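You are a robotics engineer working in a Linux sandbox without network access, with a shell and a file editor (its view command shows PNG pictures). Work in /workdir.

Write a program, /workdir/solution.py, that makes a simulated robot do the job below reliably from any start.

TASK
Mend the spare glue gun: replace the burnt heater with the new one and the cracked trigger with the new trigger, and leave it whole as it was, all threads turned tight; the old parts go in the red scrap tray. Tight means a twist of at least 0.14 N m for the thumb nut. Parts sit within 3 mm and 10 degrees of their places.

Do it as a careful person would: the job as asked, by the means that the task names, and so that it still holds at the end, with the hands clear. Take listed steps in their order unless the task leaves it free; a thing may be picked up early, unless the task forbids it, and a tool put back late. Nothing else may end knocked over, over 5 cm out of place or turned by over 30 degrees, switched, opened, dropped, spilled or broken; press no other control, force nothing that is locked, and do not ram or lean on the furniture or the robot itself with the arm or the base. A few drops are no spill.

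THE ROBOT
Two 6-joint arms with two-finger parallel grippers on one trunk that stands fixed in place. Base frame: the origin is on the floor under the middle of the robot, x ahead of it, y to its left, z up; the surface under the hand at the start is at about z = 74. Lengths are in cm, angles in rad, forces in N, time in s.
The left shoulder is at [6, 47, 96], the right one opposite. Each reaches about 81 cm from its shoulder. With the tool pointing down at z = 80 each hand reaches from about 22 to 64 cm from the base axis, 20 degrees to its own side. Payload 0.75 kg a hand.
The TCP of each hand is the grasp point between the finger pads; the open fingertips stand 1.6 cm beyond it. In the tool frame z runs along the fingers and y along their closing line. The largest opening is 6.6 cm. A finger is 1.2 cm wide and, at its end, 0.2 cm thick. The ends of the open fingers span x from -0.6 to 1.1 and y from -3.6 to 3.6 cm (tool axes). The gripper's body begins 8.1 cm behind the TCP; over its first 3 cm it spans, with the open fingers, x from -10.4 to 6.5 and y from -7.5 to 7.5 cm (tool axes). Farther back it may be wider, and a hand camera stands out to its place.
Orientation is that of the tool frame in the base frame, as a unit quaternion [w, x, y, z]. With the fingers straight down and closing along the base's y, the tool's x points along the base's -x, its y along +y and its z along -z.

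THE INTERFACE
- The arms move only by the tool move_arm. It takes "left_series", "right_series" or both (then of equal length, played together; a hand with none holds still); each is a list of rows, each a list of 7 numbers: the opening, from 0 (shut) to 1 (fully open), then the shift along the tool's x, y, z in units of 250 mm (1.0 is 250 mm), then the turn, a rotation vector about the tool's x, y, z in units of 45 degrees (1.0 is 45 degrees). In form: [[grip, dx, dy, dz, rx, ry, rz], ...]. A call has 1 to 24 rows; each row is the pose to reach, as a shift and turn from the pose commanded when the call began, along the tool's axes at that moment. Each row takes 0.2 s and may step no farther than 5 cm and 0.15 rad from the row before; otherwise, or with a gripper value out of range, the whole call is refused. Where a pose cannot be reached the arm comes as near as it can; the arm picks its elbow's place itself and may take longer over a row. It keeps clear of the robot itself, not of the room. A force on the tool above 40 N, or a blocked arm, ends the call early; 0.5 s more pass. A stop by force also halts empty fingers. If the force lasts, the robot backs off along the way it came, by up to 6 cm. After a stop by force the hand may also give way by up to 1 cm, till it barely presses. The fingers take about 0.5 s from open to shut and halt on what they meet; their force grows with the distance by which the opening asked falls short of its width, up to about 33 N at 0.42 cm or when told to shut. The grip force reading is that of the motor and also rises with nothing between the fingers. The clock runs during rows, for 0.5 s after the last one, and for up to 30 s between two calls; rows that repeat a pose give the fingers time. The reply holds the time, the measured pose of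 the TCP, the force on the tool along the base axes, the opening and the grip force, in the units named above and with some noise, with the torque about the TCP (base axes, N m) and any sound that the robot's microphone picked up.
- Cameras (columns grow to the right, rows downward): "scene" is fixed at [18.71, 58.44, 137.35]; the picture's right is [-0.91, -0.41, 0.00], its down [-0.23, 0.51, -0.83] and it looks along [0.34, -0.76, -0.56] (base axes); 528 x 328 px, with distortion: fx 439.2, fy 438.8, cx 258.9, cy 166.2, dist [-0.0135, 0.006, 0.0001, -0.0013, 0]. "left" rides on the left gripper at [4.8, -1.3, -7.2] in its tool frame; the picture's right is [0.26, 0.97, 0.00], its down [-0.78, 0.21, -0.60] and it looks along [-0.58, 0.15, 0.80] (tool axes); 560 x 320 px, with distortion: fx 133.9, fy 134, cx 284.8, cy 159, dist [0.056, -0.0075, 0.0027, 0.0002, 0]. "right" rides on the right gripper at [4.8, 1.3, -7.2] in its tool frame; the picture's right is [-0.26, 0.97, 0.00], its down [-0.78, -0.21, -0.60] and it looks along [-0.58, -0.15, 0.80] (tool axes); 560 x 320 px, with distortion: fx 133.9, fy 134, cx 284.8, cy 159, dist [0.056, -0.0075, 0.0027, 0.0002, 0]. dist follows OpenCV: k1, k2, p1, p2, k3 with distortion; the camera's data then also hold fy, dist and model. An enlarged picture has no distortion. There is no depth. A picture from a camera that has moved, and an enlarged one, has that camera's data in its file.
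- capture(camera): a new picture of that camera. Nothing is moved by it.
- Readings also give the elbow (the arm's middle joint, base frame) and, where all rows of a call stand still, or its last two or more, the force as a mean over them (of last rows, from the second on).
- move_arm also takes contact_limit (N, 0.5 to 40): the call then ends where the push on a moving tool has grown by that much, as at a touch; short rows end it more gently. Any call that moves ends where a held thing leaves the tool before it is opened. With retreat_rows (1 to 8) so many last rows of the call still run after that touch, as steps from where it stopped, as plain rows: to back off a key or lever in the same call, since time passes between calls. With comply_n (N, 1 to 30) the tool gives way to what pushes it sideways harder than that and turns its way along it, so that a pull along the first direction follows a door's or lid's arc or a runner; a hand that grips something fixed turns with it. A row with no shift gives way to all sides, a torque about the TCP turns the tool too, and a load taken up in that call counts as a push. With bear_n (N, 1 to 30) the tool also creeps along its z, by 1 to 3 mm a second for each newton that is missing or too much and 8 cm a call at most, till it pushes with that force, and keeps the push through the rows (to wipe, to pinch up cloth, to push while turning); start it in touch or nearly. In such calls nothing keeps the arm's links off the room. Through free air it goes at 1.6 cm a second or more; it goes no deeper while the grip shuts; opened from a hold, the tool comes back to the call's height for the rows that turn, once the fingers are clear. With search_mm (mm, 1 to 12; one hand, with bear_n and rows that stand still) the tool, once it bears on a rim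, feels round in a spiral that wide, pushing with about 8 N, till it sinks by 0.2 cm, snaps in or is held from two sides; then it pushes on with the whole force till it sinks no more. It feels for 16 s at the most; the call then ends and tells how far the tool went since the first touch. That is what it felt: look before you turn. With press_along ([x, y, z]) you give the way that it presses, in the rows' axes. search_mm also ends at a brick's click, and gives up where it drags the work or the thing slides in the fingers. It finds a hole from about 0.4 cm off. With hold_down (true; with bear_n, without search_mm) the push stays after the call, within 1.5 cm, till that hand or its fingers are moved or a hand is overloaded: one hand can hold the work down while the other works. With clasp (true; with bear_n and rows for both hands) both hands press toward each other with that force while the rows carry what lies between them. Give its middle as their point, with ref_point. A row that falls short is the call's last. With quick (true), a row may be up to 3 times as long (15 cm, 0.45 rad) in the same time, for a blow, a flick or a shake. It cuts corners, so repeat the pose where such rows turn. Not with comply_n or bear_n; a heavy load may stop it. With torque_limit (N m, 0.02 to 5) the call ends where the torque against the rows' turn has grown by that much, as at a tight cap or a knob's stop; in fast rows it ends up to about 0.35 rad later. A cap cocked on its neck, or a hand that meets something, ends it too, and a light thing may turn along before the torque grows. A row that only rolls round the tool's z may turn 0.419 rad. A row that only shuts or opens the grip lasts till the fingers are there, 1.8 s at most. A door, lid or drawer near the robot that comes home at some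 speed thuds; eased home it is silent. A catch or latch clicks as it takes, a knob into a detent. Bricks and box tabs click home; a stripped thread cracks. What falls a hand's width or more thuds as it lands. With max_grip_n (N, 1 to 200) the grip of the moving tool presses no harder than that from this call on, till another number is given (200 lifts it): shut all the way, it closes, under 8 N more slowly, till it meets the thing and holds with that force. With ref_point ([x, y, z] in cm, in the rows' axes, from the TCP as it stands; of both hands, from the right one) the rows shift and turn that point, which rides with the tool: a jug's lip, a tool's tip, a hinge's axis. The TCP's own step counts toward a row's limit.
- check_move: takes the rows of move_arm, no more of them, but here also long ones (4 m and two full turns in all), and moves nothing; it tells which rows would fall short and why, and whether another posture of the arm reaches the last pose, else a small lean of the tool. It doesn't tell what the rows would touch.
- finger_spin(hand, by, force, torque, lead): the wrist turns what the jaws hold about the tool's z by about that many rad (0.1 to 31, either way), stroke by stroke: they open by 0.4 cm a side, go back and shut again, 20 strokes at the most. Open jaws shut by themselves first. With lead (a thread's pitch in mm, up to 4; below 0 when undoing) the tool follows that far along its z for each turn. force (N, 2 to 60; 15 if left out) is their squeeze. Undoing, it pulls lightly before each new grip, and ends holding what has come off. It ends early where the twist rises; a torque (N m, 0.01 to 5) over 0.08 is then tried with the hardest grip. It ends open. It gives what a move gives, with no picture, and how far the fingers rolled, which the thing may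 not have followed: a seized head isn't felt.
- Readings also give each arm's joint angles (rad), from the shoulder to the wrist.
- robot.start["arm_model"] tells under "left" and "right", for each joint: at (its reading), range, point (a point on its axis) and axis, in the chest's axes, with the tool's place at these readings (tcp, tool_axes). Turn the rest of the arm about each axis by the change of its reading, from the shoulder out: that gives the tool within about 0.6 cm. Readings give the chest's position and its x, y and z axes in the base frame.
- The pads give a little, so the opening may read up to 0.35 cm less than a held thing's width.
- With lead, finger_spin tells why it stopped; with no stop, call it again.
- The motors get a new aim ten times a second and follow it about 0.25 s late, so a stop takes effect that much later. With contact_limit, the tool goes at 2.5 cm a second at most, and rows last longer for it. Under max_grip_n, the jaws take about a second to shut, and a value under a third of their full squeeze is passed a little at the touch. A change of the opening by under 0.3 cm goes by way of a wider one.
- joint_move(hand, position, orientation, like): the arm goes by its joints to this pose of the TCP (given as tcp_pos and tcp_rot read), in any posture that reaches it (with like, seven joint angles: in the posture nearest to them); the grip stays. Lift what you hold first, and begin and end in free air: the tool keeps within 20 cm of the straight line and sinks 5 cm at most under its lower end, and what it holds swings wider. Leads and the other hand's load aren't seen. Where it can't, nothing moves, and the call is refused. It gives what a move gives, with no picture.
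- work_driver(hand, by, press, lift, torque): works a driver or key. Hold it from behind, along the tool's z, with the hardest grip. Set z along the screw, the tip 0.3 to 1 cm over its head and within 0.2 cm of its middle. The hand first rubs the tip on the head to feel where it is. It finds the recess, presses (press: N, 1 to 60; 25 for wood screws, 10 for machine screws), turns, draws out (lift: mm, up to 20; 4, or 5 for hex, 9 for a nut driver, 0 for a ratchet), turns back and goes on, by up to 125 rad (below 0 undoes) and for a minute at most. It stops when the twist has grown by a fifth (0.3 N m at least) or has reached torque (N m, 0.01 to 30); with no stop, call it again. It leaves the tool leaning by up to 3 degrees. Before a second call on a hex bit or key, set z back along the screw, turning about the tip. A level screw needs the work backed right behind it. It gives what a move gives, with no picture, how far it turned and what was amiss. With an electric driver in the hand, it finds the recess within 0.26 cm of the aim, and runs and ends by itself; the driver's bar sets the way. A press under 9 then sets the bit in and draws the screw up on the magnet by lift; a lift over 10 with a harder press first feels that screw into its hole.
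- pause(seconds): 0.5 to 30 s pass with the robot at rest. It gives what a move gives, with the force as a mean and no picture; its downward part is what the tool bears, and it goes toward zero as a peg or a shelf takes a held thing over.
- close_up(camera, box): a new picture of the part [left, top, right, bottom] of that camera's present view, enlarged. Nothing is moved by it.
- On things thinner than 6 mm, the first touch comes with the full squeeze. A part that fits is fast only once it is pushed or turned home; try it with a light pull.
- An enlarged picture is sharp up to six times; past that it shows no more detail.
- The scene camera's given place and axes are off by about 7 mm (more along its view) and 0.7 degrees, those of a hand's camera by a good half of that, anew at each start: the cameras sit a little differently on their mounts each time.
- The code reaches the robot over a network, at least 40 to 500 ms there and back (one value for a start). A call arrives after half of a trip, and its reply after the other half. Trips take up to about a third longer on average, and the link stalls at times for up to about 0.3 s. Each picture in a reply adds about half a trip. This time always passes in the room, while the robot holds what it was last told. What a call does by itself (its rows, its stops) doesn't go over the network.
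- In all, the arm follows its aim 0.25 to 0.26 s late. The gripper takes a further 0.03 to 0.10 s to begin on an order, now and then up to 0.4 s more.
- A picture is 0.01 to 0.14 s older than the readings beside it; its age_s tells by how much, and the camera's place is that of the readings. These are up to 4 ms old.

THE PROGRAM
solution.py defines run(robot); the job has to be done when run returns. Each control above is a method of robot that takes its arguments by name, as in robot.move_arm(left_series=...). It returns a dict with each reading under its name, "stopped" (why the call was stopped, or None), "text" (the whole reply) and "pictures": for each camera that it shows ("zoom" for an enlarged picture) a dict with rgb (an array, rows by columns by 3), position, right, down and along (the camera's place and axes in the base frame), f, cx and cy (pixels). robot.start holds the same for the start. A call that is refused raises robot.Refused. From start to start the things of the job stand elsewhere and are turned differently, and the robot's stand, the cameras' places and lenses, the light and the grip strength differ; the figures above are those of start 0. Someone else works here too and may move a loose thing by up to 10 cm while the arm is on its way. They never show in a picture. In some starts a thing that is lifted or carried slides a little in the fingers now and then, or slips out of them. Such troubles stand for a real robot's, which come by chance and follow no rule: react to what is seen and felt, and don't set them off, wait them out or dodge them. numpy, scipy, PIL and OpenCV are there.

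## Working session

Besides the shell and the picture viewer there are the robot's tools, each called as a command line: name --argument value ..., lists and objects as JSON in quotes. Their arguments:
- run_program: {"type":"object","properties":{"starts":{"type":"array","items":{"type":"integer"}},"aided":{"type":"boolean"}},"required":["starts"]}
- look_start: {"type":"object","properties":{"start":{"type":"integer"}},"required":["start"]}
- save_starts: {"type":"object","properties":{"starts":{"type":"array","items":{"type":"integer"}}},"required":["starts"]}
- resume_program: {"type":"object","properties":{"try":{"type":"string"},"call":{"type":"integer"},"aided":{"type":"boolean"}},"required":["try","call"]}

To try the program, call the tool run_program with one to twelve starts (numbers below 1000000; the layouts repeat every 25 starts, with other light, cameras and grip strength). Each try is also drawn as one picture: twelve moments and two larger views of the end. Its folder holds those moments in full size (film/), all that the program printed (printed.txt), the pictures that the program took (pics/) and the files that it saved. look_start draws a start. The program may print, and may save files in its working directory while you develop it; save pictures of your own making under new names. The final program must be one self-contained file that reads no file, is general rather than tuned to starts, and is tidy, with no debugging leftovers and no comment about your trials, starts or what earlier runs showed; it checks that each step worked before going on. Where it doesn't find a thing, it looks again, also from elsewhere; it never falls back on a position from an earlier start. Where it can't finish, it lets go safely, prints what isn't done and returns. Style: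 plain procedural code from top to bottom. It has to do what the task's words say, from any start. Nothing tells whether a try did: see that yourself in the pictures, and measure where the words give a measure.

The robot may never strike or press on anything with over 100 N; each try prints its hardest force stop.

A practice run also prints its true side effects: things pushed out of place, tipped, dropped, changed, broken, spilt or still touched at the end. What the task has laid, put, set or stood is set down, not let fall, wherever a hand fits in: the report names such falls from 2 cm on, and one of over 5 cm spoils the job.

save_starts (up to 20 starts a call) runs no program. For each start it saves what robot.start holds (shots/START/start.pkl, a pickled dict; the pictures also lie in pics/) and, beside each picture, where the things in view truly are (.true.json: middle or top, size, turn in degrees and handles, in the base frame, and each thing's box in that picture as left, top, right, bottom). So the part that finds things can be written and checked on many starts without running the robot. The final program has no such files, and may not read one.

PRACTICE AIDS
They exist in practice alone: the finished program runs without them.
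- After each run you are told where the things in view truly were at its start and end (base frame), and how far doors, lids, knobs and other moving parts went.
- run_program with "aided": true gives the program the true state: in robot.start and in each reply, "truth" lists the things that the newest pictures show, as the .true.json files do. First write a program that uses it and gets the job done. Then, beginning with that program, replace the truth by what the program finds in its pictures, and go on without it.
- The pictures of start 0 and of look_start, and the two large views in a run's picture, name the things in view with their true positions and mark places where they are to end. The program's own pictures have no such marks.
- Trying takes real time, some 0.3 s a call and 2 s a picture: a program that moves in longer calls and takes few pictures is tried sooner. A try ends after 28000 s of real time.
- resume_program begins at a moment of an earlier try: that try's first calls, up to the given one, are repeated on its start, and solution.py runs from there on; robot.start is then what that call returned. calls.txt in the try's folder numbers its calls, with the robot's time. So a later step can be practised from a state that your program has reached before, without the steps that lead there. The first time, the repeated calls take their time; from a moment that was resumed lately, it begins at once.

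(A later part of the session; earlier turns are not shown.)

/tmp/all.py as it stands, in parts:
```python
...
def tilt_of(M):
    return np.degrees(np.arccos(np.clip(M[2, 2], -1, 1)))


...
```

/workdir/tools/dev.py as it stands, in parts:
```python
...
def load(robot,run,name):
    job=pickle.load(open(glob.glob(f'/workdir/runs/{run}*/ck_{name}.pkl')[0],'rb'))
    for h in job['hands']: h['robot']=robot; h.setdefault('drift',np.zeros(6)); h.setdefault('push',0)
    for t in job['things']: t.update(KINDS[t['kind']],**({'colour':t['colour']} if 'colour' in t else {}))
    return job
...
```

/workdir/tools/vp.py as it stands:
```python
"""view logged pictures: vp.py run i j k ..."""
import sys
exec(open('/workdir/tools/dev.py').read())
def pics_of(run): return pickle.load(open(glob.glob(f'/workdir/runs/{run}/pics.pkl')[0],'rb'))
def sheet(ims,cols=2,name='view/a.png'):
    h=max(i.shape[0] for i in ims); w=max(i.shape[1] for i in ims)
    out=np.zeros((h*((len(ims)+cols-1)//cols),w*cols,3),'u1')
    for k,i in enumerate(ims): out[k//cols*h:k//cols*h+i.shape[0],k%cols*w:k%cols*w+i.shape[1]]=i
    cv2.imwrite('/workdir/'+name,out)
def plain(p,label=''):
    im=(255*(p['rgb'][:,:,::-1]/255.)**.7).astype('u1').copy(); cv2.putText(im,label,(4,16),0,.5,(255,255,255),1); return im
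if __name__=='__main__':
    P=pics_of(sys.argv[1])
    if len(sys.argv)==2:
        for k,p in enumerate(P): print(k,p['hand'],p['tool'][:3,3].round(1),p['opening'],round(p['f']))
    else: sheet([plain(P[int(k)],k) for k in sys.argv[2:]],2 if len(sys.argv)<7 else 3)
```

```bash
cd /workdir && cat runs/028_start1/printed.txt | cut -c1-230 | sed -n 10,238p | grep -v "^   gun\|^   nut\|^   left" | cut -c1-200
```

```text
## checkpoint 12 at call 34, t=56.1
   next: take off upper nut 
   stroke [0.14 0.02] [0.27 0.05] 1.77 -0.2 75.1
   stroke [0.11 0.15] [ 0.14 -0.17] 1.79 -1.5 88.0
   stroke [ 0.02 -0.13] [ 0.16 -0.09] 1.82 -0.7 99.1
   stroke [ 0.03 -0.14] [0.23 0.01] 1.82 1.8 110.1
   stroke [ 0.08 -0.05] [ 0.14 -0.18] 1.82 -0.1 122.1
   stroke [ 0.09 -0.04] [0.13 0.23] 1.78 7.1 134.2
   stroke [ 0.04 -0.04] [0.12 0.27] 1.84 3.1 146.2
   stroke [0.06 0.03] [0.12 0.2 ] 1.82 1.9 158.1
   stroke [ 0.06 -0.02] [0.06 0.24] 1.84 1.0 170.1
   stroke [0.09 0.03] [ 0.13 -0.06] 1.82 3.2 182.2
   stroke [ 0.16 -0.02] [ 0.17 -0.02] 1.8 1.7 193.2
   stroke [0.09 0.01] [ 0.16 -0.14] 1.79 -0.3 205.5
   stroke [0.2  0.12] [0.17 0.02] 1.81 -1.2 216.9
   stroke [ 0.1  -0.11] [ 0.12 -0.15] 1.81 1.0 227.9
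   stroke [ 0.11 -0.1 ] [ 0.1  -0.18] 1.81 -0.5 240.8
   stroke [0.06 0.14] [0.16 0.4 ] 1.79 2.1 252.7
   stroke [0.04 0.01] [ 0.09 -0.02] 1.83 0.2 264.6
   stroke [0.14 0.04] [0.12 0.07] 1.82 -0.4 275.6
   stroke [0.08 0.04] [0.12 0.24] 1.83 0.8 287.6
   stayed 0.7770435480863954 followed 0.6655378151765174
  plan upper nut right [49.03 -2.16 81.72] rv[-137.2   94.2   23.4] [ 44.08 -12.59  75.16] rv[ 0.  0. 90.] True 289.4
   load [-0.16 -0.14  0.01] rv[-0.3  0.2 -0.1] 0.6 loose [-0.2   0.07  0.11] rv[ 0.1 -2.6 -0.5] 0.54
   lower [-0.06 -0.   -0.07] ([0.03, 0.08, 0.27], 1.3) ([0.03, 0.02, -0.08], 4.2) ([0.07, 0.07, -0.1], 8.2)
   see upper nut [11.09  1.34 -0.01] rv[  0.   -0.1 178.8] 0.62 loose [11.09  1.34 -0.01] rv[  0.   -0.6 177.6] 0.63
## checkpoint 11 at call 133, t=306.4
   next: take off lower nut 
   stroke [ 0.03 -0.13] [ 0.06 -0.22] 1.87 5.6 321.6
   stroke [0.02 0.06] [0.18 0.37] 1.83 -2.4 333.0
   stroke [ 0.1  -0.17] [ 0.13 -0.3 ] 1.95 4.4 342.4
   stroke [0.04 0.1 ] [0.12 0.18] 1.84 1.4 351.7
   stroke [ 0.06 -0.13] [ 0.06 -0.12] 1.96 3.9 361.1
   stroke [ 0.07 -0.08] [ 0.11 -0.13] 1.83 -0.4 371.4
   stroke [0.06 0.11] [0.2  0.45] 1.95 -0.1 380.7
   stroke [0.11 0.  ] [ 0.15 -0.09] 1.93 4.4 390.1
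   stayed 0.9642082338500442 followed 0.6237509548515106
  plan lower nut right [38.28 -6.82 81.32] rv[177.1  32.4   0. ] [ 47.97 -16.54  75.17] rv[ 0.   0.  30.1] True 392.7
   load [-0.06 -0.03 -0.  ] rv[-0.3  0.   0.3] 0.5 loose [ 0.   -0.05 -0.01] rv[ 0.2 -3.9  0.7] 0.54
   lower [-0.2  -0.12 -0.23] ([0.09, -0.03, 0.19], 0.5) ([0.17, 0.07, 0.01], 4.4) ([0.18, 0.08, -0.03], 8.1)
   see lower nut [15.15  5.34 -0.08] rv[ -0.2   0.1 113. ] 0.56 loose [15.17  5.33 -0.11] rv[ -1.7   0.3 111.8] 0.59
## checkpoint 10 at call 189, t=405.6
   next: take off cover 
  plan cover right [41.88 -5.81 78.77] rv[-179.1  -18.1    0. ] [30.    7.46 75.18] rv[  0.    0.  -59.9] True 405.6
   see cover [0.  0.  1.3] rv[ 0.1 -0.  -0. ] 0.83 loose [0.   0.01 1.29] rv[ 0.3 -0.1 -0. ] 0.84
   gripped cover 4.26 [-0.02 -0.01  0.13] [ 0.14 -0.11  0.29] [ 0.85  0.88  1.08  0.    1.18 -2.49]
   load [-0.21 -0.01  0.02] rv[ 0.2 -0.1  0.3] 0.84 loose [ 0.05 -0.2  -0.05] rv[-0.1 -0.1 -0.3] 0.84
   lower [-0.1   0.01  0.01] ([-0.15, -0.08, 0.14], 0.9) ([0.03, 0.17, 0.06], 5.5)
   see cover [ -9.01 -12.65   0.06] rv[ 0.3  0.2 29.9] 0.83 loose [ -9.02 -12.65   0.05] rv[ 0.4  0.2 29.9] 0.84
## checkpoint 09 at call 220, t=437.6
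   next: take off link 
  plan link right [46.77 -4.72 78.8 ] rv[ 63.1 168.5  -0. ] [ 52.01 -12.5   75.26] rv[ -0.1   0.  180. ] True 437.6
   see link [3.18 3.75 1.82] rv[-0.   0.  49.2] 0.75 loose [3.18 3.73 1.81] rv[-2.3  0.8 49.1] 0.8
   gripped link 1.04 [-0.07 -0.07  0.04] [-0.04  0.01 -0.24] [0.8  1.09 0.68 0.01 1.37 1.51]
   load [-0.    0.02 -0.01] rv[ 0.1  0.5 -0.3] 0.72 loose [-0.    0.01  0.03] rv[-0.2  1.2  0.4] 0.75
   lower [-0.09 -0.   -0.15] ([0.12, -0.06, 0.26], 0.3) ([0.13, -0.06, 0.09], 5.9)
   see link [11.25  9.37  0.08] rv[  0.2  -0.2 -90.4] 0.76 loose [11.26  9.4   0.13] rv[  1.3  -0.1 -90.6] 0.79
## checkpoint 08 at call 244, t=466.8
   next: scrap burnt heater 
  plan burnt heater right [47.69  1.92 78.27] rv[-115.6 -116.   -21.6] [ 33.33 -20.23  75.47] rv[-0.  -0.  62.9] True 466.8
   see burnt heater [-4.05  4.98  0.3 ] rv[-0.  -0.  -0.2] 0.83 loose [-4.05  4.94  0.32] rv[-2.  -0.  -0.3] 0.86
   gripped burnt heater 1.94 [0.05 0.   0.02] [ 0.02  0.12 -0.11] [0.79 1.15 0.63 0.29 1.12 2.26]
   load [ 0.01  0.01 -0.02] rv[-0.3 -0.   0. ] 0.84 loose [-0.03  0.01  0.07] rv[1.  0.3 0.5] 0.9
   lower [0.09 0.11 0.08] ([0.04, -0.03, 0.27], 1.4) ([0.05, -0.01, 0.12], 7.9)
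   see burnt heater [19.03 -9.42  0.25] rv[  0.2   0.2 152.9] 0.86 loose [19.04 -9.42  0.3 ] rv[ -0.3   0.1 152.9] 0.88
## checkpoint 07 at call 271, t=499.8
   next: scrap cracked trigger 
  plan cracked trigger right [42.39 -1.36 77.81] rv[-179.4   13.8   -0. ] [ 38.2  -24.38  75.5 ] rv[ 0.3 -0.   3.2] True 499.8
   see cracked trigger [0.47 2.21 0.35] rv[ 0.1  0.  -0.8] 0.67 loose [0.46 2.25 0.34] rv[ 3.3  0.3 -0.3] 0.75
   gripped cracked trigger 1.4 [-0.03  0.05  0.08] [-0.11 -0.09 -0.42] [ 0.9   1.08  0.75  0.    1.31 -2.07]
   load [-0.03  0.04 -0.03] rv[ 1.1 -0.1  1.3] 0.67 loose [0.04 0.   0.17] rv[ 0.2  2.6 -1. ] 0.74
   lower [-0.01  0.01  0.07] ([0.07, 0.02, 0.24], 1.6) ([0.28, 0.08, 0.12], 11.5)
   see cracked trigger [23.11 -4.14  0.31] rv[-0.1  0.2 91.8] 0.76 loose [23.1  -4.15  0.33] rv[-0.5  0.7 91.8] 0.77
## checkpoint 06 at call 297, t=529.4
   next: put in new heater 
  plan new heater right [ 52.46 -20.64  77.94] rv[-55.1 171.4   0. ] [ 51.49 -23.43  75.3 ] rv[   0.    0. -120.] False 529.4
   see new heater [19.56  9.43 -0.14] rv[ -0.1   0.1 125.7] 0.84 loose [19.59  9.44 -0.13] rv[ -1.2  -1.4 125.7] 0.84
   gripped new heater 1.93 [-0.02 -0.01 -0.  ] [ 0.18 -0.12  0.1 ] [ 0.51  0.85  1.18 -0.    1.11 -0.11]
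   load [ 0.05  0.   -0.  ] rv[ 0.3 -0.  -0.1] 0.78 loose [-0.06 -0.01  0.01] rv[-0.9 -0.1  0. ] 0.79
   lower [0.09 0.05 0.06] ([0.04, 0.02, 0.19], 0.1) ([-0.08, -0.05, -0.18], 3.0) ([0.0, 0.01, -0.24], 8.2)
   see new heater [22.17  8.72 -0.1 ] rv[ -0.2  -0.  -29.7] 0.73 loose [22.16  8.64 -0.2 ] rv[ -2.9   0.7 -29.8] 0.79
  plan new heater right [ 51.14 -24.1   77.89] rv[-144.6  -84.   -26.6] [47.76  2.77 75.62] rv[  0.   0. -90.] True 555.9
   see new heater [22.14  8.72 -0.1 ] rv[ -0.4  -0.1 -29.7] 0.72 loose [22.15  8.66 -0.09] rv[ -3.1  -0.7 -29.7] 0.81
   gripped new heater 1.93 [ 0.01 -0.01 -0.01] [ 0.02 -0.   -0.06] [0.38 0.64 1.67 0.42 0.59 2.15]
   load [-0.    0.01 -0.  ] rv[-0.2 -0.2 -0. ] 0.78 loose [0.01 0.03 0.  ] rv[ 1.9 -0.5  0.7] 0.82
   load [-0.   -0.01  0.  ] rv[-0.1 -0.1 -0.1] 0.79 loose [ 0.01 -0.   -0.01] rv[ 0.5 -0.3  0.3] 0.79
   lower [0.03 0.   0.02] ([0.08, 0.02, 1.22], 1.7) ([-0.04, 0.09, 0.73], 0.9) ([0.09, 0.11, 0.51], 3.2) ([0.09, 0.12, 0.48], 5.2)
   load [0. 0. 0.] rv[-0.1 -0.1 -0. ] 0.79 loose [ 0.01  0.01 -0.02] rv[ 0.6 -0.3  0.3] 0.8
   lower [-0.02 -0.08 -0.13] ([-0.02, -0.06, 0.75], 1.8) ([-0.04, 0.04, 0.39], 0.5) ([0.14, 0.24, 0.02], 7.7) ([0.12, 0.21, 0.03], 2.5) ([0.14, 0.27, -0.04], 12.5)
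   see new heater [-4.1   4.91  0.3 ] rv[ 0.  -0.   0.3] 0.75 loose [-4.07  4.8   0.23] rv[-5.4 -0.9  0.3] 0.82
## checkpoint 05 at call 363, t=597.4
   next: put in new trigger 
  plan new trigger right [54.49 -4.04 77.49] rv[-103.5  120.2   23.9] [ 52.23 -22.97  75.12] rv[  0.1   0.1 179.6] False 597.4
   see new trigger [ 4.32 11.67  0.13] rv[ -0.1   0.3 -88.7] 0.75 loose [ 4.31 11.67  0.13] rv[ -0.5   0.6 -88.6] 0.76
   gripped new trigger 1.41 [-0.02 -0.03  0.12] [-0.17 -0.01 -0.36] [ 0.63  1.12  0.74  0.39  0.99 -0.97]
   load [ 0.03 -0.11  0.02] rv[-0.2 -0.2 -1.4] 0.61 loose [-0.11  0.    0.02] rv[ 0.2 -0.3  1.4] 0.62
   lower [-0.12  0.02 -0.1 ] ([0.04, -0.01, 0.26], 1.7) ([0.1, -0.02, 0.1], 5.2)
   see new trigger [21.46  9.78  0.08] rv[ -0.2   0.3 -90. ] 0.75 loose [21.47  9.78  0.1 ] rv[ -0.4   0.7 -90. ] 0.77
  plan new trigger right [ 52.69 -20.11  77.32] rv[ 112.5 -132.7    7.6] [44.95 -1.87 75.46] rv[ -0.1  -0.  -90.4] True 627.4
   see new trigger [21.48  9.79  0.04] rv[ -0.1   0.2 -89.9] 0.8 loose [21.48  9.8   0.03] rv[  0.2   0.5 -89.8] 0.82
   gripped new trigger 1.41 [-0.04  0.01  0.12] [-0.06  0.03  0.01] [ 0.56  0.95  1.02 -0.11  1.26 -0.81]
   load [0.01 0.08 0.  ] rv[-0.   0.1 -0.1] 0.79 loose [ 0.08 -0.01 -0.01] rv[ 0.4 -0.2  0.2] 0.79
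   load [-0.   -0.    0.01] rv[-0.  0.  0.] 0.78 loose [ 0.01  0.   -0.04] rv[0.3 0.5 0.1] 0.8
   lower [ 0.04 -0.02 -0.14] ([-0.01, 0.01, 1.35], 1.3) ([-0.04, -0.01, 0.98], 0.8) ([0.09, 0.16, 0.67], 0.3) ([-0.04, -0.02, 0.17], 0.7) ([-0.02, 0.07, -0.06], 2.4) ([0.08, 0.19, -0.1], 11.4)
   see new trigger [0.44 2.22 0.35] rv[ 0.   0.  -1.3] 0.79 loose [0.41 2.28 0.4 ] rv[ 2.7  1.9 -1.3] 0.84
## checkpoint 04 at call 409, t=653.7
   next: put back link 
   see feeder [4.23 4.88 0.33] rv[-0.  -0.   0.4] 0.81 loose [4.32 4.91 0.29] rv[ 1.1 -3.9 -0.2] 0.89
  plan link right [ 51.8  -12.52  77.08] rv[179.8  -0.4   0.2] [46.46 -4.53 76.99] rv[ -0.   -0.  139.3] True 653.7
   see link [11.14  9.39  0.24] rv[  0.4  -0.2 -90.2] 0.78 loose [11.14  9.4   0.27] rv[  1.1  -0.2 -90.3] 0.79
   gripped link 1.0 [0.06 0.02 0.04] [0.19 0.11 0.29] [ 0.65  1.03  0.85 -0.01  1.25 -2.49]
   load [-0.04  0.02 -0.01] rv[ 0.   0.1 -0.1] 0.78 loose [0.02 0.01 0.05] rv[-0.1 -0.2  0.2] 0.83
   load [ 0.    0.   -0.01] rv[-0.   0.1  0.2] 0.81 loose [-0.02 -0.01  0.05] rv[ 0.  -0.2 -0. ] 0.83
   lower [0.02 0.02 0.2 ] ([-0.04, 0.01, 0.52], 1.9) ([0.05, 0.06, 0.03], -0.3) ([0.13, 0.09, -0.11], 10.0)
   see link [3.16 3.75 1.82] rv[  -0.1   -0.  -130.6] 0.85 loose [3.15 3.74 1.82] rv[  -1.6   -0.9 -130.5] 0.87
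## checkpoint 03 at call 438, t=680.1
   next: put back cover 
  plan cover right [31.61  3.43 77.58] rv[-168.3  -63.6   -0.5] [42.84 -1.23 76.65] rv[ -0.    0.  -90.1] True 680.1
   see cover [ -9.05 -12.8    0.16] rv[ 0.8  0.1 30.1] 0.78 loose [ -9.06 -12.79   0.21] rv[ 0.6  0.5 30. ] 0.84
   gripped cover 4.25 [-0.05 -0.05  0.09] [-0.02 -0.14 -0.18] [ 1.11  0.97  0.95 -0.01  1.21 -2.76]
   load [-0.17  0.01 -0.08] rv[-1.1  0.9 -0.7] 0.73 loose [ 0.02 -0.19  0.2 ] rv[ 0.1 -0.2  0.8] 0.89
   load [-0.01 -0.   -0.01] rv[ 0.   0.1 -0. ] 0.9 loose [-0.   -0.01  0.02] rv[0.  0.1 0. ] 0.9
   lower [-0.13 -0.21 -0.38] ([0.08, 0.14, 2.39], 2.1) ([0.08, 0.14, 2.35], 8.8)
   load [-0.  0.  0.] rv[0.3 0.  0. ] 0.9 loose [-0.   -0.    0.01] rv[-0.   0.4 -0. ] 0.91
   lower [-0.11  0.01  0.  ] ([-0.0, 0.02, 2.34], 0.1) ([-0.06, -0.09, 1.75], 0.8) ([0.04, 0.04, 1.63], 0.7) ([-0.03, -0.04, 1.03], 0.2) ([-0.02, -0.0, 0.77], 0.7) ([0.03, 0.03, 0.43], 1.5) ([-0.02, -
   see cover [0.  0.  1.3] rv[ 0.1  0.  -0. ] 0.83 loose [-0.    0.01  1.28] rv[ 0.4 -0.1 -0. ] 0.84
## checkpoint 02 at call 487, t=726.7
```

```bash
cd /workdir && python3 tools/vp.py 028_start1 92 93 94 96; cat runs/028_start5/printed.txt | grep -v "^   gun\|^   nut\|^   left\|^   stroke" | cut -c1-260 | sed -n '/checkpoint 06/,$p' | head -90
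```

```text
## checkpoint 06 at call 303, t=533.1
   next: put in new heater 
  plan new heater right [ 60.73 -24.71  77.96] rv[-121.1 -125.    -8.5] [ 55.72 -27.96  75.23] rv[  -0.    -0.  -120.1] False 533.1
   see new heater [18.41 11.76  0.05] rv[   0.     0.3 -178.4] 0.67 loose [18.29 11.76  0.27] rv[  -2.9   -2.1 -178.5] 0.78
   gripped new heater 1.93 [-0.04  0.01 -0.08] [-0.01  0.02  0.01] [0.34 1.06 0.77 0.14 1.26 1.85]
   load [ 0.11 -0.    0.01] rv[-0.1  0.1  0.2] 0.71 loose [ 0.13  0.   -0.03] rv[-0.3 -0.1 -0.3] 0.73
   lower [-0.05  0.04 -0.03] ([-0.07, 0.01, 0.04], 1.9) ([-0.01, -0.02, -0.02], 11.6)
   see new heater [22.19  6.58  0.04] rv[ -0.2   0.2 -29.6] 0.84 loose [22.16  6.56  0.06] rv[ -1.    1.  -29.6] 0.81
  plan new heater right [ 55.12 -28.85  77.85] rv[-138.2  -80.2  -38.3] [54.03 -1.76 75.52] rv[ -0.   -0.  -90.1] True 566.1
   see new heater [22.24  6.69  0.08] rv[ -0.3   0.3 -29.7] 0.74 loose [22.21  6.69  0.25] rv[ -1.8   0.6 -29.7] 0.92
   gripped new heater 1.94 [ 0.07 -0.02  0.04] [ 0.03  0.01 -0.05] [0.2  0.68 1.64 0.78 0.61 1.69]
   load [-0.05  0.03 -0.01] rv[-0.3  0.   0. ] 0.76 loose [0.01 0.04 0.06] rv[1.3 0.4 0.8] 0.82
   load [-0.   -0.01  0.  ] rv[-0.1  0.   0. ] 0.78 loose [ 0.02  0.01 -0.02] rv[0.9 0.  0.5] 0.8
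   lower [ 0.01  0.02 -0.07] ([-0.0, -0.03, 0.73], 1.1) ([-0.06, -0.08, 0.26], 1.3) ([-0.02, -0.03, 0.12], 2.9) ([0.03, 0.04, 0.09], 6.6)
   see new heater [-4.05  4.89  0.3 ] rv[-0.  -0.  -0.4] 0.74 loose [-4.04  4.84  0.46] rv[-3.1 -0.9 -0.4] 0.87
## checkpoint 05 at call 345, t=590.7
   next: put in new trigger 
  plan new trigger right [ 48.56 -19.12  77.51] rv[-158.7  -76.5  -11.1] [51.37 -6.02 75.66] rv[  0.   -0.  -89.7] True 590.7
   see new trigger [11.34  1.16  0.07] rv[-0.2 -0.  60.1] 0.77 loose [11.38  1.13  0.01] rv[-2.2 -0.9 60.2] 0.81
   gripped new trigger 1.39 [-0.03 -0.08 -0.06] [-0.04  0.08 -0.11] [0.56 0.71 1.48 0.06 0.82 2.77]
   load [ 0.03  0.16 -0.01] rv[ 0.2  0.2 -0.2] 0.79 loose [ 0.15 -0.02  0.11] rv[1.  0.3 0.4] 0.83
   load [-0.01  0.01 -0.01] rv[ 0.2  0.1 -0.1] 0.77 loose [-0.   -0.01  0.03] rv[0.8 0.8 0.1] 0.78
   lower [-0.01  0.02  0.11] ([-0.04, 0.03, 1.37], 1.4) ([-0.01, -0.02, 0.71], 1.3) ([0.04, 0.04, 0.65], 0.6) ([-0.03, -0.06, 0.11], 1.0) ([0.04, 0.01, 0.02], 4.3) ([0.08, 0.05, 0.0], 10.3)
   see new trigger [0.44 2.23 0.35] rv[ 0.   0.  -0.4] 0.71 loose [0.44 2.29 0.48] rv[ 2.7  0.2 -0.6] 0.76
## checkpoint 04 at call 378, t=630.9
   next: put back link 
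   see feeder [4.14 4.9  0.33] rv[ 0. -0. -0.] 0.84 loose [4.19 4.92 0.32] rv[ 0.8 -2.3 -0.2] 0.91
  plan link right [ 57.95 -16.6   77.02] rv[178.3   0.7  23.6] [52.79 -8.9  76.93] rv[  0.   -0.  -39.8] True 630.9
   see link [10.89  9.62  0.24] rv[-0.2 -0.4 90.6] 0.73 loose [10.89  9.63  0.28] rv[ 0.6 -1.8 90.5] 0.75
   gripped link 1.01 [-0.02 -0.06 -0.07] [ 0.01  0.14 -0.12] [ 0.58  0.97  1.   -0.18  0.95 -2.49]
   load [ 0.06 -0.01 -0.01] rv[ 0.1 -0.1  0.4] 0.74 loose [0.03 0.   0.08] rv[ 0.5 -0.5 -0.3] 0.76
   load [-0.    0.   -0.01] rv[ 0.1 -0.  -0.1] 0.71 loose [-0.04 -0.02  0.1 ] rv[ 0.8 -2.   0. ] 0.78
   lower [-0.05  0.03  0.18] ([0.04, 0.12, 0.4], 1.0) ([0.06, 0.02, 0.26], -0.3) ([0.06, -0.01, -0.09], 7.5)
   see link [3.19 3.72 1.82] rv[ 0.  -0.  50.5] 0.73 loose [3.2  3.69 1.72] rv[-4.1 -0.7 50.1] 0.8
## checkpoint 03 at call 402, t=652.7
   next: put back cover 
  plan cover right [38.34 -0.77 77.5 ] rv[  64.1 -168.1   -0.2] [49.17 -5.58 76.52] rv[ -0.   0. -90.] True 652.7
   see cover [ -8.51 -12.81  -0.01] rv[-0.2  0.1 30.2] 0.9 loose [ -8.51 -12.81   0.01] rv[-0.5  0.3 30.1] 0.9
   gripped cover 4.24 [-0.01 -0.05 -0.07] [ 0.02 -0.02 -0.11] [0.96 0.98 0.94 0.   1.23 0.23]
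   load [-0.21  0.08 -0.01] rv[-0.1  0.3 -0.6] 0.77 loose [-0.08  0.2   0.03] rv[-1.   0.2  0.7] 0.75
   load [0.02 0.29 0.  ] rv[ 0.2  0.3 -2.5] 0.37 loose [-0.12 -0.01  0.03] rv[-0.6 -5.9  3.3] 0.77
   lower [ 1.69 -2.01  0.16] ([1.88, -2.29, 2.32], 2.8) ([1.9, -2.29, 2.28], 6.5)
   load [-0.04  0.18 -0.  ] rv[ 0.   0.1 -3.1] 0.24 loose [-0.23 -0.03 -0.1 ] rv[-1.2 -3.7  5.4] 0.77
   lower [ 1.8  -1.97  0.14] ([1.72, -2.03, 2.77], 1.8) ([1.95, -2.37, 2.16], 7.5) ([2.05, -2.41, 1.81], 7.4)
   load [ 0.13 -0.15  0.  ] rv[-0.   0.  -1.5] 0.33 loose [-0.21 -0.06  0.11] rv[  0.2 -11.4   3.4] 0.68
Again: the cover has shifted in the fingers
  plan cover right [ 49.86 -11.35  81.86] rv[  27.7 -168.3    4. ] [40.29 -4.49 75.05] rv[-0.   0.  89.6] False 699.7
   load [ 0.07  0.06 -0.  ] rv[0.  0.  1.7] 0.15 loose [ 0.11  0.03 -0.06] rv[ 2.5  9.6 -6.3] 0.64
   lower [-0.51  0.19 -0.12] ([-0.05, 0.22, 0.37], 1.0) ([-0.02, 0.11, 0.14], 5.1)
   see cover [-0.95 -8.88 -0.07] rv[   0.7   -0.3 -179.7] 0.74 loose [-0.92 -8.84  0.01] rv[   4.3    1.1 -179.6] 0.83
  plan cover right [40.39  0.12 77.21] rv[178.7  17.7  -0.4] [49.17 -5.41 76.34] rv[ -0.   -0.  -90.4] True 719.7
   see cover [-1.05 -8.84 -0.02] rv[   0.7   -0.6 -179.5] 0.79 loose [-1.01 -8.85  0.19] rv[   3.8    0.7 -179.6] 0.85
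   gripped cover 4.27 [-0.01 -0.   -0.1 ] [0.01 0.02 0.22] [ 0.94  1.09  0.72 -0.    1.34 -2.4 ]
   load [-0.14 -0.04  0.01] rv[-0.1 -0.1 -0.6] 0.73 loose [ 0.06  0.17 -0.11] rv[-1.7 -0.4  0.5] 0.71
Again: the gun doesn't show under the cover
  plan cover right [ 53.4  -14.31  82.33] rv[  16.8 -179.1    0.3] [49.17 -5.41 76.35] rv[ -0.    0.  -90.4] True 733.4
   load [-0. -0.  0.] rv[-0. -0.  0.] 0.75 loose [ 0.    0.01 -0.08] rv[-1.5 -0.5 -0.2] 0.7
   load [-0.01 -0.02  0.  ] rv[-0.  -0.1  0.1] 0.71 loose [ 0.01  0.02 -0.07] rv[-0.5 -0.5 -0.3] 0.72
   lower [ 0.01 -0.03  0.2 ] ([0.04, 0.04, 2.41], 0.3) ([0.06, 0.06, 2.14], 1.9) ([0.17, 0.0, 1.9], 2.2) ([0.23, 0.03, 1.63], 3.8) ([0.26, 0.04, 1.47], 8.1)
   load [ 0.    0.22 -0.01] rv[ 0.6  0.7 -1.2] 0.49 loose [ 0.01 -0.01  0.04] rv[-0.3 -4.3  0.1] 0.7
   lower [ 0.06  0.03 -0.06] ([0.02, 0.14, 2.58], 0.8) ([0.01, 0.13, 1.96], 1.2) ([0.06, 0.05, 1.71], 2.2) ([0.13, 0.05, 1.41], 6.1) ([0.14, 0.06, 1.4], 8.1)
   load [ 0.    0.19 -0.01] rv[ 0.6  0.7 -0.7] 0.47 loose [ 0.04 -0.   -0.1 ] rv[-1.5 -5.3 -0.7] 0.7
   lower [-0.   -0.02 -0.07] ([0.08, 0.13, 2.45], -0.1) ([0.01, 0.12, 2.15], -2.0) ([0.04, -0.07, 1.71], 3.2) ([0.11, -0.05, 1.62], 6.4)
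   load [0.01 0.03 0.  ] rv[ 0.1 -0.1  0.4] 0.31 loose [-0.03 -0.01  0.09] rv[ 0.6 -4.9  0.2] 0.67
Again: the cover has shifted in the fingers
Stopped: the cover didn't get to its place.
  plan cover right [ 49.48 -12.    81.6 ] rv[  28.6 -168.1    4.8] [38.77 -2.92 75.11] rv[-0.  -0.  97.7] True 773.6
   load [-0.01 -0.01 -0.  ] rv[0.2 0.1 0. ] 0.62 loose [ 0.05  0.01 -0.05] rv[-0.4 -1.3 -0.3] 0.64
   lower [-0.04 -0.04 -0.04] ([-0.03, 0.01, 0.2], 0.6) ([-0.02, 0.07, -0.06], 1.5) ([0.05, 0.19, -0.17], 3.8) ([0.12, 0.26, -0.21], 7.5)
   see cover [-4.75 -8.94 -0.06] rv[   0.4   -0.2 -179.8] 0.56 loose [-4.78 -8.94 -0.22] rv[ -0.1  -1.5 179.9] 0.57
Not done: put back the cover, do up the upper nut, do up the lower nut
```

View /workdir/view/a.png

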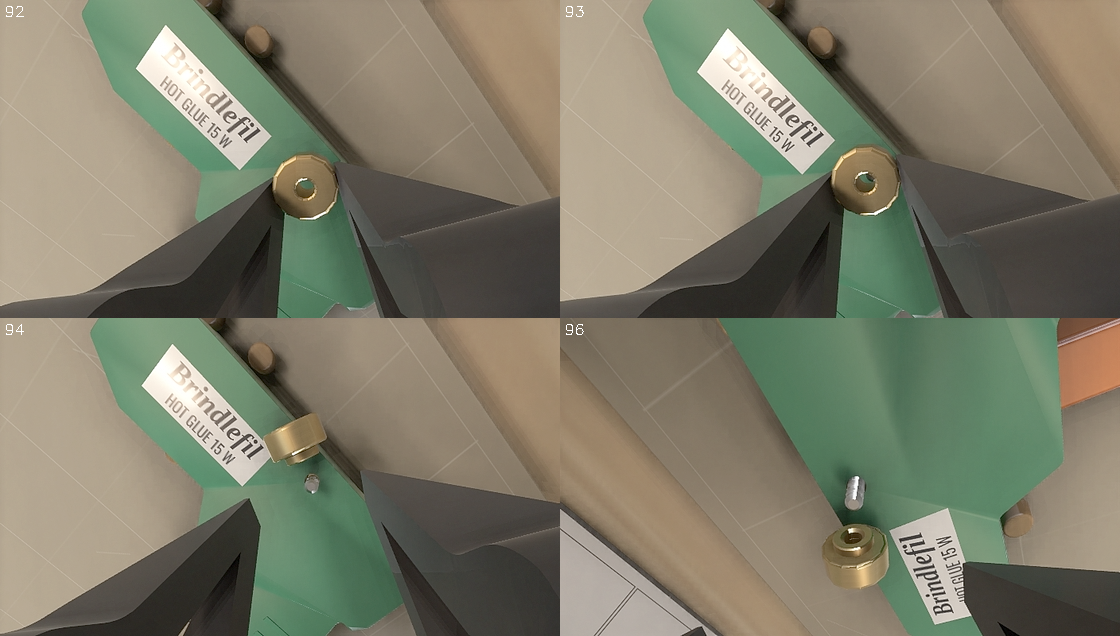

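```bash
cd /workdir && cat > tools/vl.py <<'EOF'
"""view the call log: vl.py run first last"""
import sys
exec(open('/workdir/tools/dev.py').read())
L=pickle.load(open(glob.glob(f'/workdir/runs/{sys.argv[1]}/log.pkl')[0],'rb'))
for e in L:
    if int(sys.argv[2])<=e['n']<=int(sys.argv[3]):
        print(e['n'],e['hand'][0],e['who'][:7],e['clock'],e['at'][:3,3].round(2),'tilt',round(180-tilt_of(e['at'])),'F',e['force'],'op',e['opening'],'q',e['q'].round(2),'lead',None if e['aim'] is None else (1000*(e['aim']-e['q'])).round(), e['way'][:3].astype(int))
EOF
python3 tools/vl.py 028_start5 402 432 | cut -c1-220; python3 tools/vp.py 028_start5 | tail -22
```

```text
403 r aim_joi 653.9 [52.34 -8.24 81.87] tilt 15 F [1.0, 0.8, -2.4] op 2.42 q [ 0.78  1.14  0.5  -0.27  1.51 -1.68] lead [ -0. -50.   1.  -4.  -9.  -5.] [ 0 -1 -1]
404 r play 657.9 [38.29 -0.64 81.89] tilt 0 F [4.7, 5.7, -1.7] op 5.6 q [ 0.96  0.92  0.92 -0.    1.34  0.2 ] lead [ -0. -40.  -0.   5.  -1.   3.] [ 0 -1 -1]
405 r aim_joi 658.8 [38.28 -0.75 79.67] tilt 0 F [-0.5, 1.2, 1.5] op 5.6 q [ 0.96  0.95  0.93 -0.    1.29  0.2 ] lead [-4. -5. -3.  3. -2. -3.] [-1  1  1]
407 r aim_joi 660.0 [38.3  -0.82 78.83] tilt 0 F [-3.3, -5.6, 0.8] op 5.6 q [0.96 0.96 0.93 0.   1.28 0.2 ] lead [ -3.  -9. -13.   3.  -4.  -1.] [-1  1 -1]
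408 r aim_joi 660.9 [38.33 -0.81 77.69] tilt 0 F [-0.2, 0.3, 2.0] op 5.6 q [0.96 0.98 0.95 0.   1.25 0.2 ] lead [ -0.  -2. -12.  -0.   6.  -0.] [0 1 1]
409 r aim_joi 661.7 [38.32 -0.83 77.45] tilt 0 F [-3.9, -5.3, 1.2] op 5.6 q [0.96 0.99 0.94 0.   1.26 0.2 ] lead [ -0.  -5. -20.  -0.   8.  -0.] [ 0  1 -1]
410 r play 663.3 [38.35 -0.8  77.41] tilt 0 F [-0.9, -2.2, 1.6] op 4.24 q [0.96 0.99 0.93 0.   1.26 0.2 ] lead [ -0.  -8. -16.  -0.   7.  -0.] [ 0  1 -1]
411 r play 664.7 [38.25 -0.83 81.99] tilt 0 F [0.8, 0.3, -2.5] op 4.24 q [0.96 0.92 0.91 0.   1.36 0.2 ] lead [ -1. -40. -18.  -1.   3.  -3.] [ 0  1 -1]
412 r play 667.2 [ 53.55 -14.55  81.92] tilt 0 F [-7.8, -4.0, -1.0] op 4.24 q [ 0.6   0.99  0.78 -0.01  1.41  0.37] lead [  3. -12.  -5.   1.  -2.  -5.] [ 0 -1 -1]
414 r aim_joi 668.4 [ 50.99 -12.03  82.47] tilt 1 F [9.2, 1.7, 0.6] op 4.23 q [ 0.67  0.93  0.87 -0.02  1.37  0.51] lead [ 48. -38.  16.  11. -12. -28.] [ 1 -1  1]
415 r aim_joi 669.3 [ 50.86 -12.07  81.75] tilt 1 F [6.6, -3.6, 3.5] op 4.29 q [ 0.67  0.94  0.89 -0.02  1.35  0.51] lead [ 55.  -2.   6.  21.   1. -45.] [1 1 1]
416 r aim_joi 670.6 [ 50.7  -12.05  81.67] tilt 1 F [5.0, -6.0, 3.2] op 4.31 q [ 0.67  0.94  0.88 -0.02  1.36  0.51] lead [ 62.  -3.   3.  24.   5. -56.] [1 1 0]
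418 r aim_joi 672.4 [ 50.71 -12.    81.53] tilt 5 F [3.2, -8.3, 4.0] op 4.44 q [0.66 1.05 0.67 0.02 1.55 0.42] lead [ 70.   1.  -7.  27.   8. -48.] [ 1  1 -1]
419 r aim_joi 673.2 [ 50.69 -12.01  81.53] tilt 6 F [4.4, -8.0, 5.1] op 4.44 q [0.66 1.05 0.66 0.02 1.55 0.42] lead [ 76.   0.   3.  31.   5. -50.] [1 1 0]
420 r aim_joi 674.1 [ 50.68 -12.05  81.44] tilt 6 F [12.6, -3.7, 7.7] op 4.42 q [0.66 1.05 0.67 0.02 1.55 0.42] lead [ 77.   1.   4.  32.   6. -48.] [1 1 1]
421 r aim_joi 674.9 [ 50.69 -12.06  81.41] tilt 6 F [5.2, -9.5, 4.8] op 4.43 q [0.66 1.05 0.67 0.02 1.55 0.42] lead [ 77.   1.  -2.  32.  10. -48.] [1 1 0]
422 r aim_joi 675.7 [ 50.68 -12.07  81.4 ] tilt 6 F [4.7, -9.1, 5.3] op 4.43 q [0.65 1.06 0.67 0.02 1.55 0.42] lead [ 77.  -1.   0.  31.   7. -47.] [1 1 0]
423 r aim_joi 676.5 [ 50.63 -12.05  81.49] tilt 6 F [9.9, -3.2, 3.6] op 4.43 q [0.66 1.06 0.66 0.02 1.56 0.42] lead [ 77. -20.   7.  29.  -5. -47.] [1 0 0]
424 r aim_joi 677.4 [ 50.7  -12.11  81.31] tilt 6 F [9.4, 0.9, 3.4] op 4.43 q [0.65 1.06 0.67 0.03 1.55 0.42] lead [ 33. -13.  -3.  18.   8. -28.] [0 0 0]
425 r aim_joi 678.8 [ 50.82 -12.33  80.85] tilt 6 F [3.7, -10.0, 2.8] op 4.48 q [0.65 1.06 0.68 0.03 1.54 0.41] lead [ 84.  -9.   9.  29.  -2. -38.] [1 1 1]
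426 r aim_joi 679.6 [ 50.84 -12.33  80.81] tilt 6 F [7.9, -8.5, 6.5] op 4.48 q [0.65 1.06 0.68 0.03 1.54 0.41] lead [ 84.  -6.   8.  29. -11. -38.] [1 1 0]
427 r aim_joi 680.5 [ 50.82 -12.32  80.78] tilt 6 F [12.8, 3.9, -0.4] op 4.48 q [0.65 1.06 0.69 0.03 1.53 0.4 ] lead [ 32. -33.  -6.  16.   8. -25.] [0 0 0]
428 r aim_joi 681.3 [ 50.7  -12.25  81.17] tilt 6 F [6.4, 0.6, -2.1] op 4.48 q [0.65 1.05 0.68 0.04 1.54 0.41] lead [ 31. -42.  -7.  13.   4. -28.] [ 0 -1 -1]
429 r aim_joi 682.1 [ 50.53 -12.06  81.7 ] tilt 6 F [6.8, 0.6, -1.7] op 4.48 q [0.65 1.04 0.68 0.04 1.55 0.4 ] lead [ 29. -37. -15.   9.  10. -26.] [ 1 -1 -1]
430 r aim_joi 683.0 [ 50.44 -11.9   81.89] tilt 6 F [-0.8, -11.1, 5.0] op 4.48 q [0.66 1.05 0.67 0.03 1.56 0.41] lead [ 76.  -4.  -0.  17.  -4. -37.] [ 1  1 -1]
431 r aim_joi 683.8 [ 50.53 -11.89  81.79] tilt 6 F [8.5, -6.0, 6.7] op 4.48 q [0.66 1.05 0.67 0.03 1.55 0.4 ] lead [ 76.  -3.   2.  20.  -3. -34.] [1 1 0]
80 right [48.4 -5.8 80.5] 2.7 272
81 right [48.4 -5.8 80.5] 2.7 268
82 right [ 57.8 -16.7  78.7] 2.39 714
83 right [52.1 -8.2 81.2] 1.01 364
84 right [52.3 -8.3 79.7] 1.01 326
85 right [52.5 -8.2 80.8] 2.42 355
86 right [38.3 -0.7 79.7] 5.6 244
87 right [ 53.5 -14.6  81.9] 4.24 213
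88 right [ 50.7 -12.1  81.7] 4.31 213
89 right [ 50.5 -11.9  81.8] 4.48 208
90 right [ 49.9 -11.3  81.9] 4.66 214
91 right [39.9  0.4 81.7] 4.34 215
92 right [40.6  0.4 79.6] 5.57 256
93 right [40.4  0.1 79.3] 5.57 240
94 right [ 53.4 -14.3  82.3] 4.27 215
95 right [ 53.3 -14.3  82.3] 4.27 215
96 right [ 49.2 -12.1  81.7] 4.27 215
97 right [ 49.2 -12.1  81.8] 4.27 215
98 right [ 49.4 -12.1  81.6] 4.24 211
99 right [ 49.5 -12.   81.6] 4.25 204
100 right [37.9  2.  82.2] 4.25 207
101 right [38.   2.4 79.8] 5.52 249
```

```bash
cd /workdir && python3 tools/vp.py 028_start5 87 88 89 90; grep -n "^   gun" runs/028_start5/printed.txt | tail -12
```

```text
198:   gun [49.11 -5.56 75.29] rv[  0.    0.  -89.9] 0.75
200:   gun [49.12 -5.59 75.31] rv[  0.   -0.  -89.7] 0.82
208:   gun [49.02 -5.75 75.19] rv[ -0.  -0. -90.] 0.84
210:   gun [49.08 -5.8  75.22] rv[  0.   -0.  -90.1] 0.84
212:   gun [49.1  -5.72 75.15] rv[  0.   -0.  -90.2] 0.83
216:   gun [49.1  -5.73 75.11] rv[  0.   -0.  -90.2] 0.83
222:   gun [49.12 -5.69 75.23] rv[ -0.   -0.1 -89.9] 0.77
224:   gun [49.19 -5.66 75.29] rv[ -0.   -0.1 -90. ] 0.75
226:   gun [49.17 -5.58 75.23] rv[ -0.   0. -90.] 0.72
234:   gun [49.17 -5.41 75.06] rv[ -0.   -0.  -90.4] 0.82
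249:   gun [49.17 -5.41 75.09] rv[ -0.    0.  -90.4] 0.23
253:   gun [49.17 -5.41 75.15] rv[  0.   -0.  -90.4] 0.18
```

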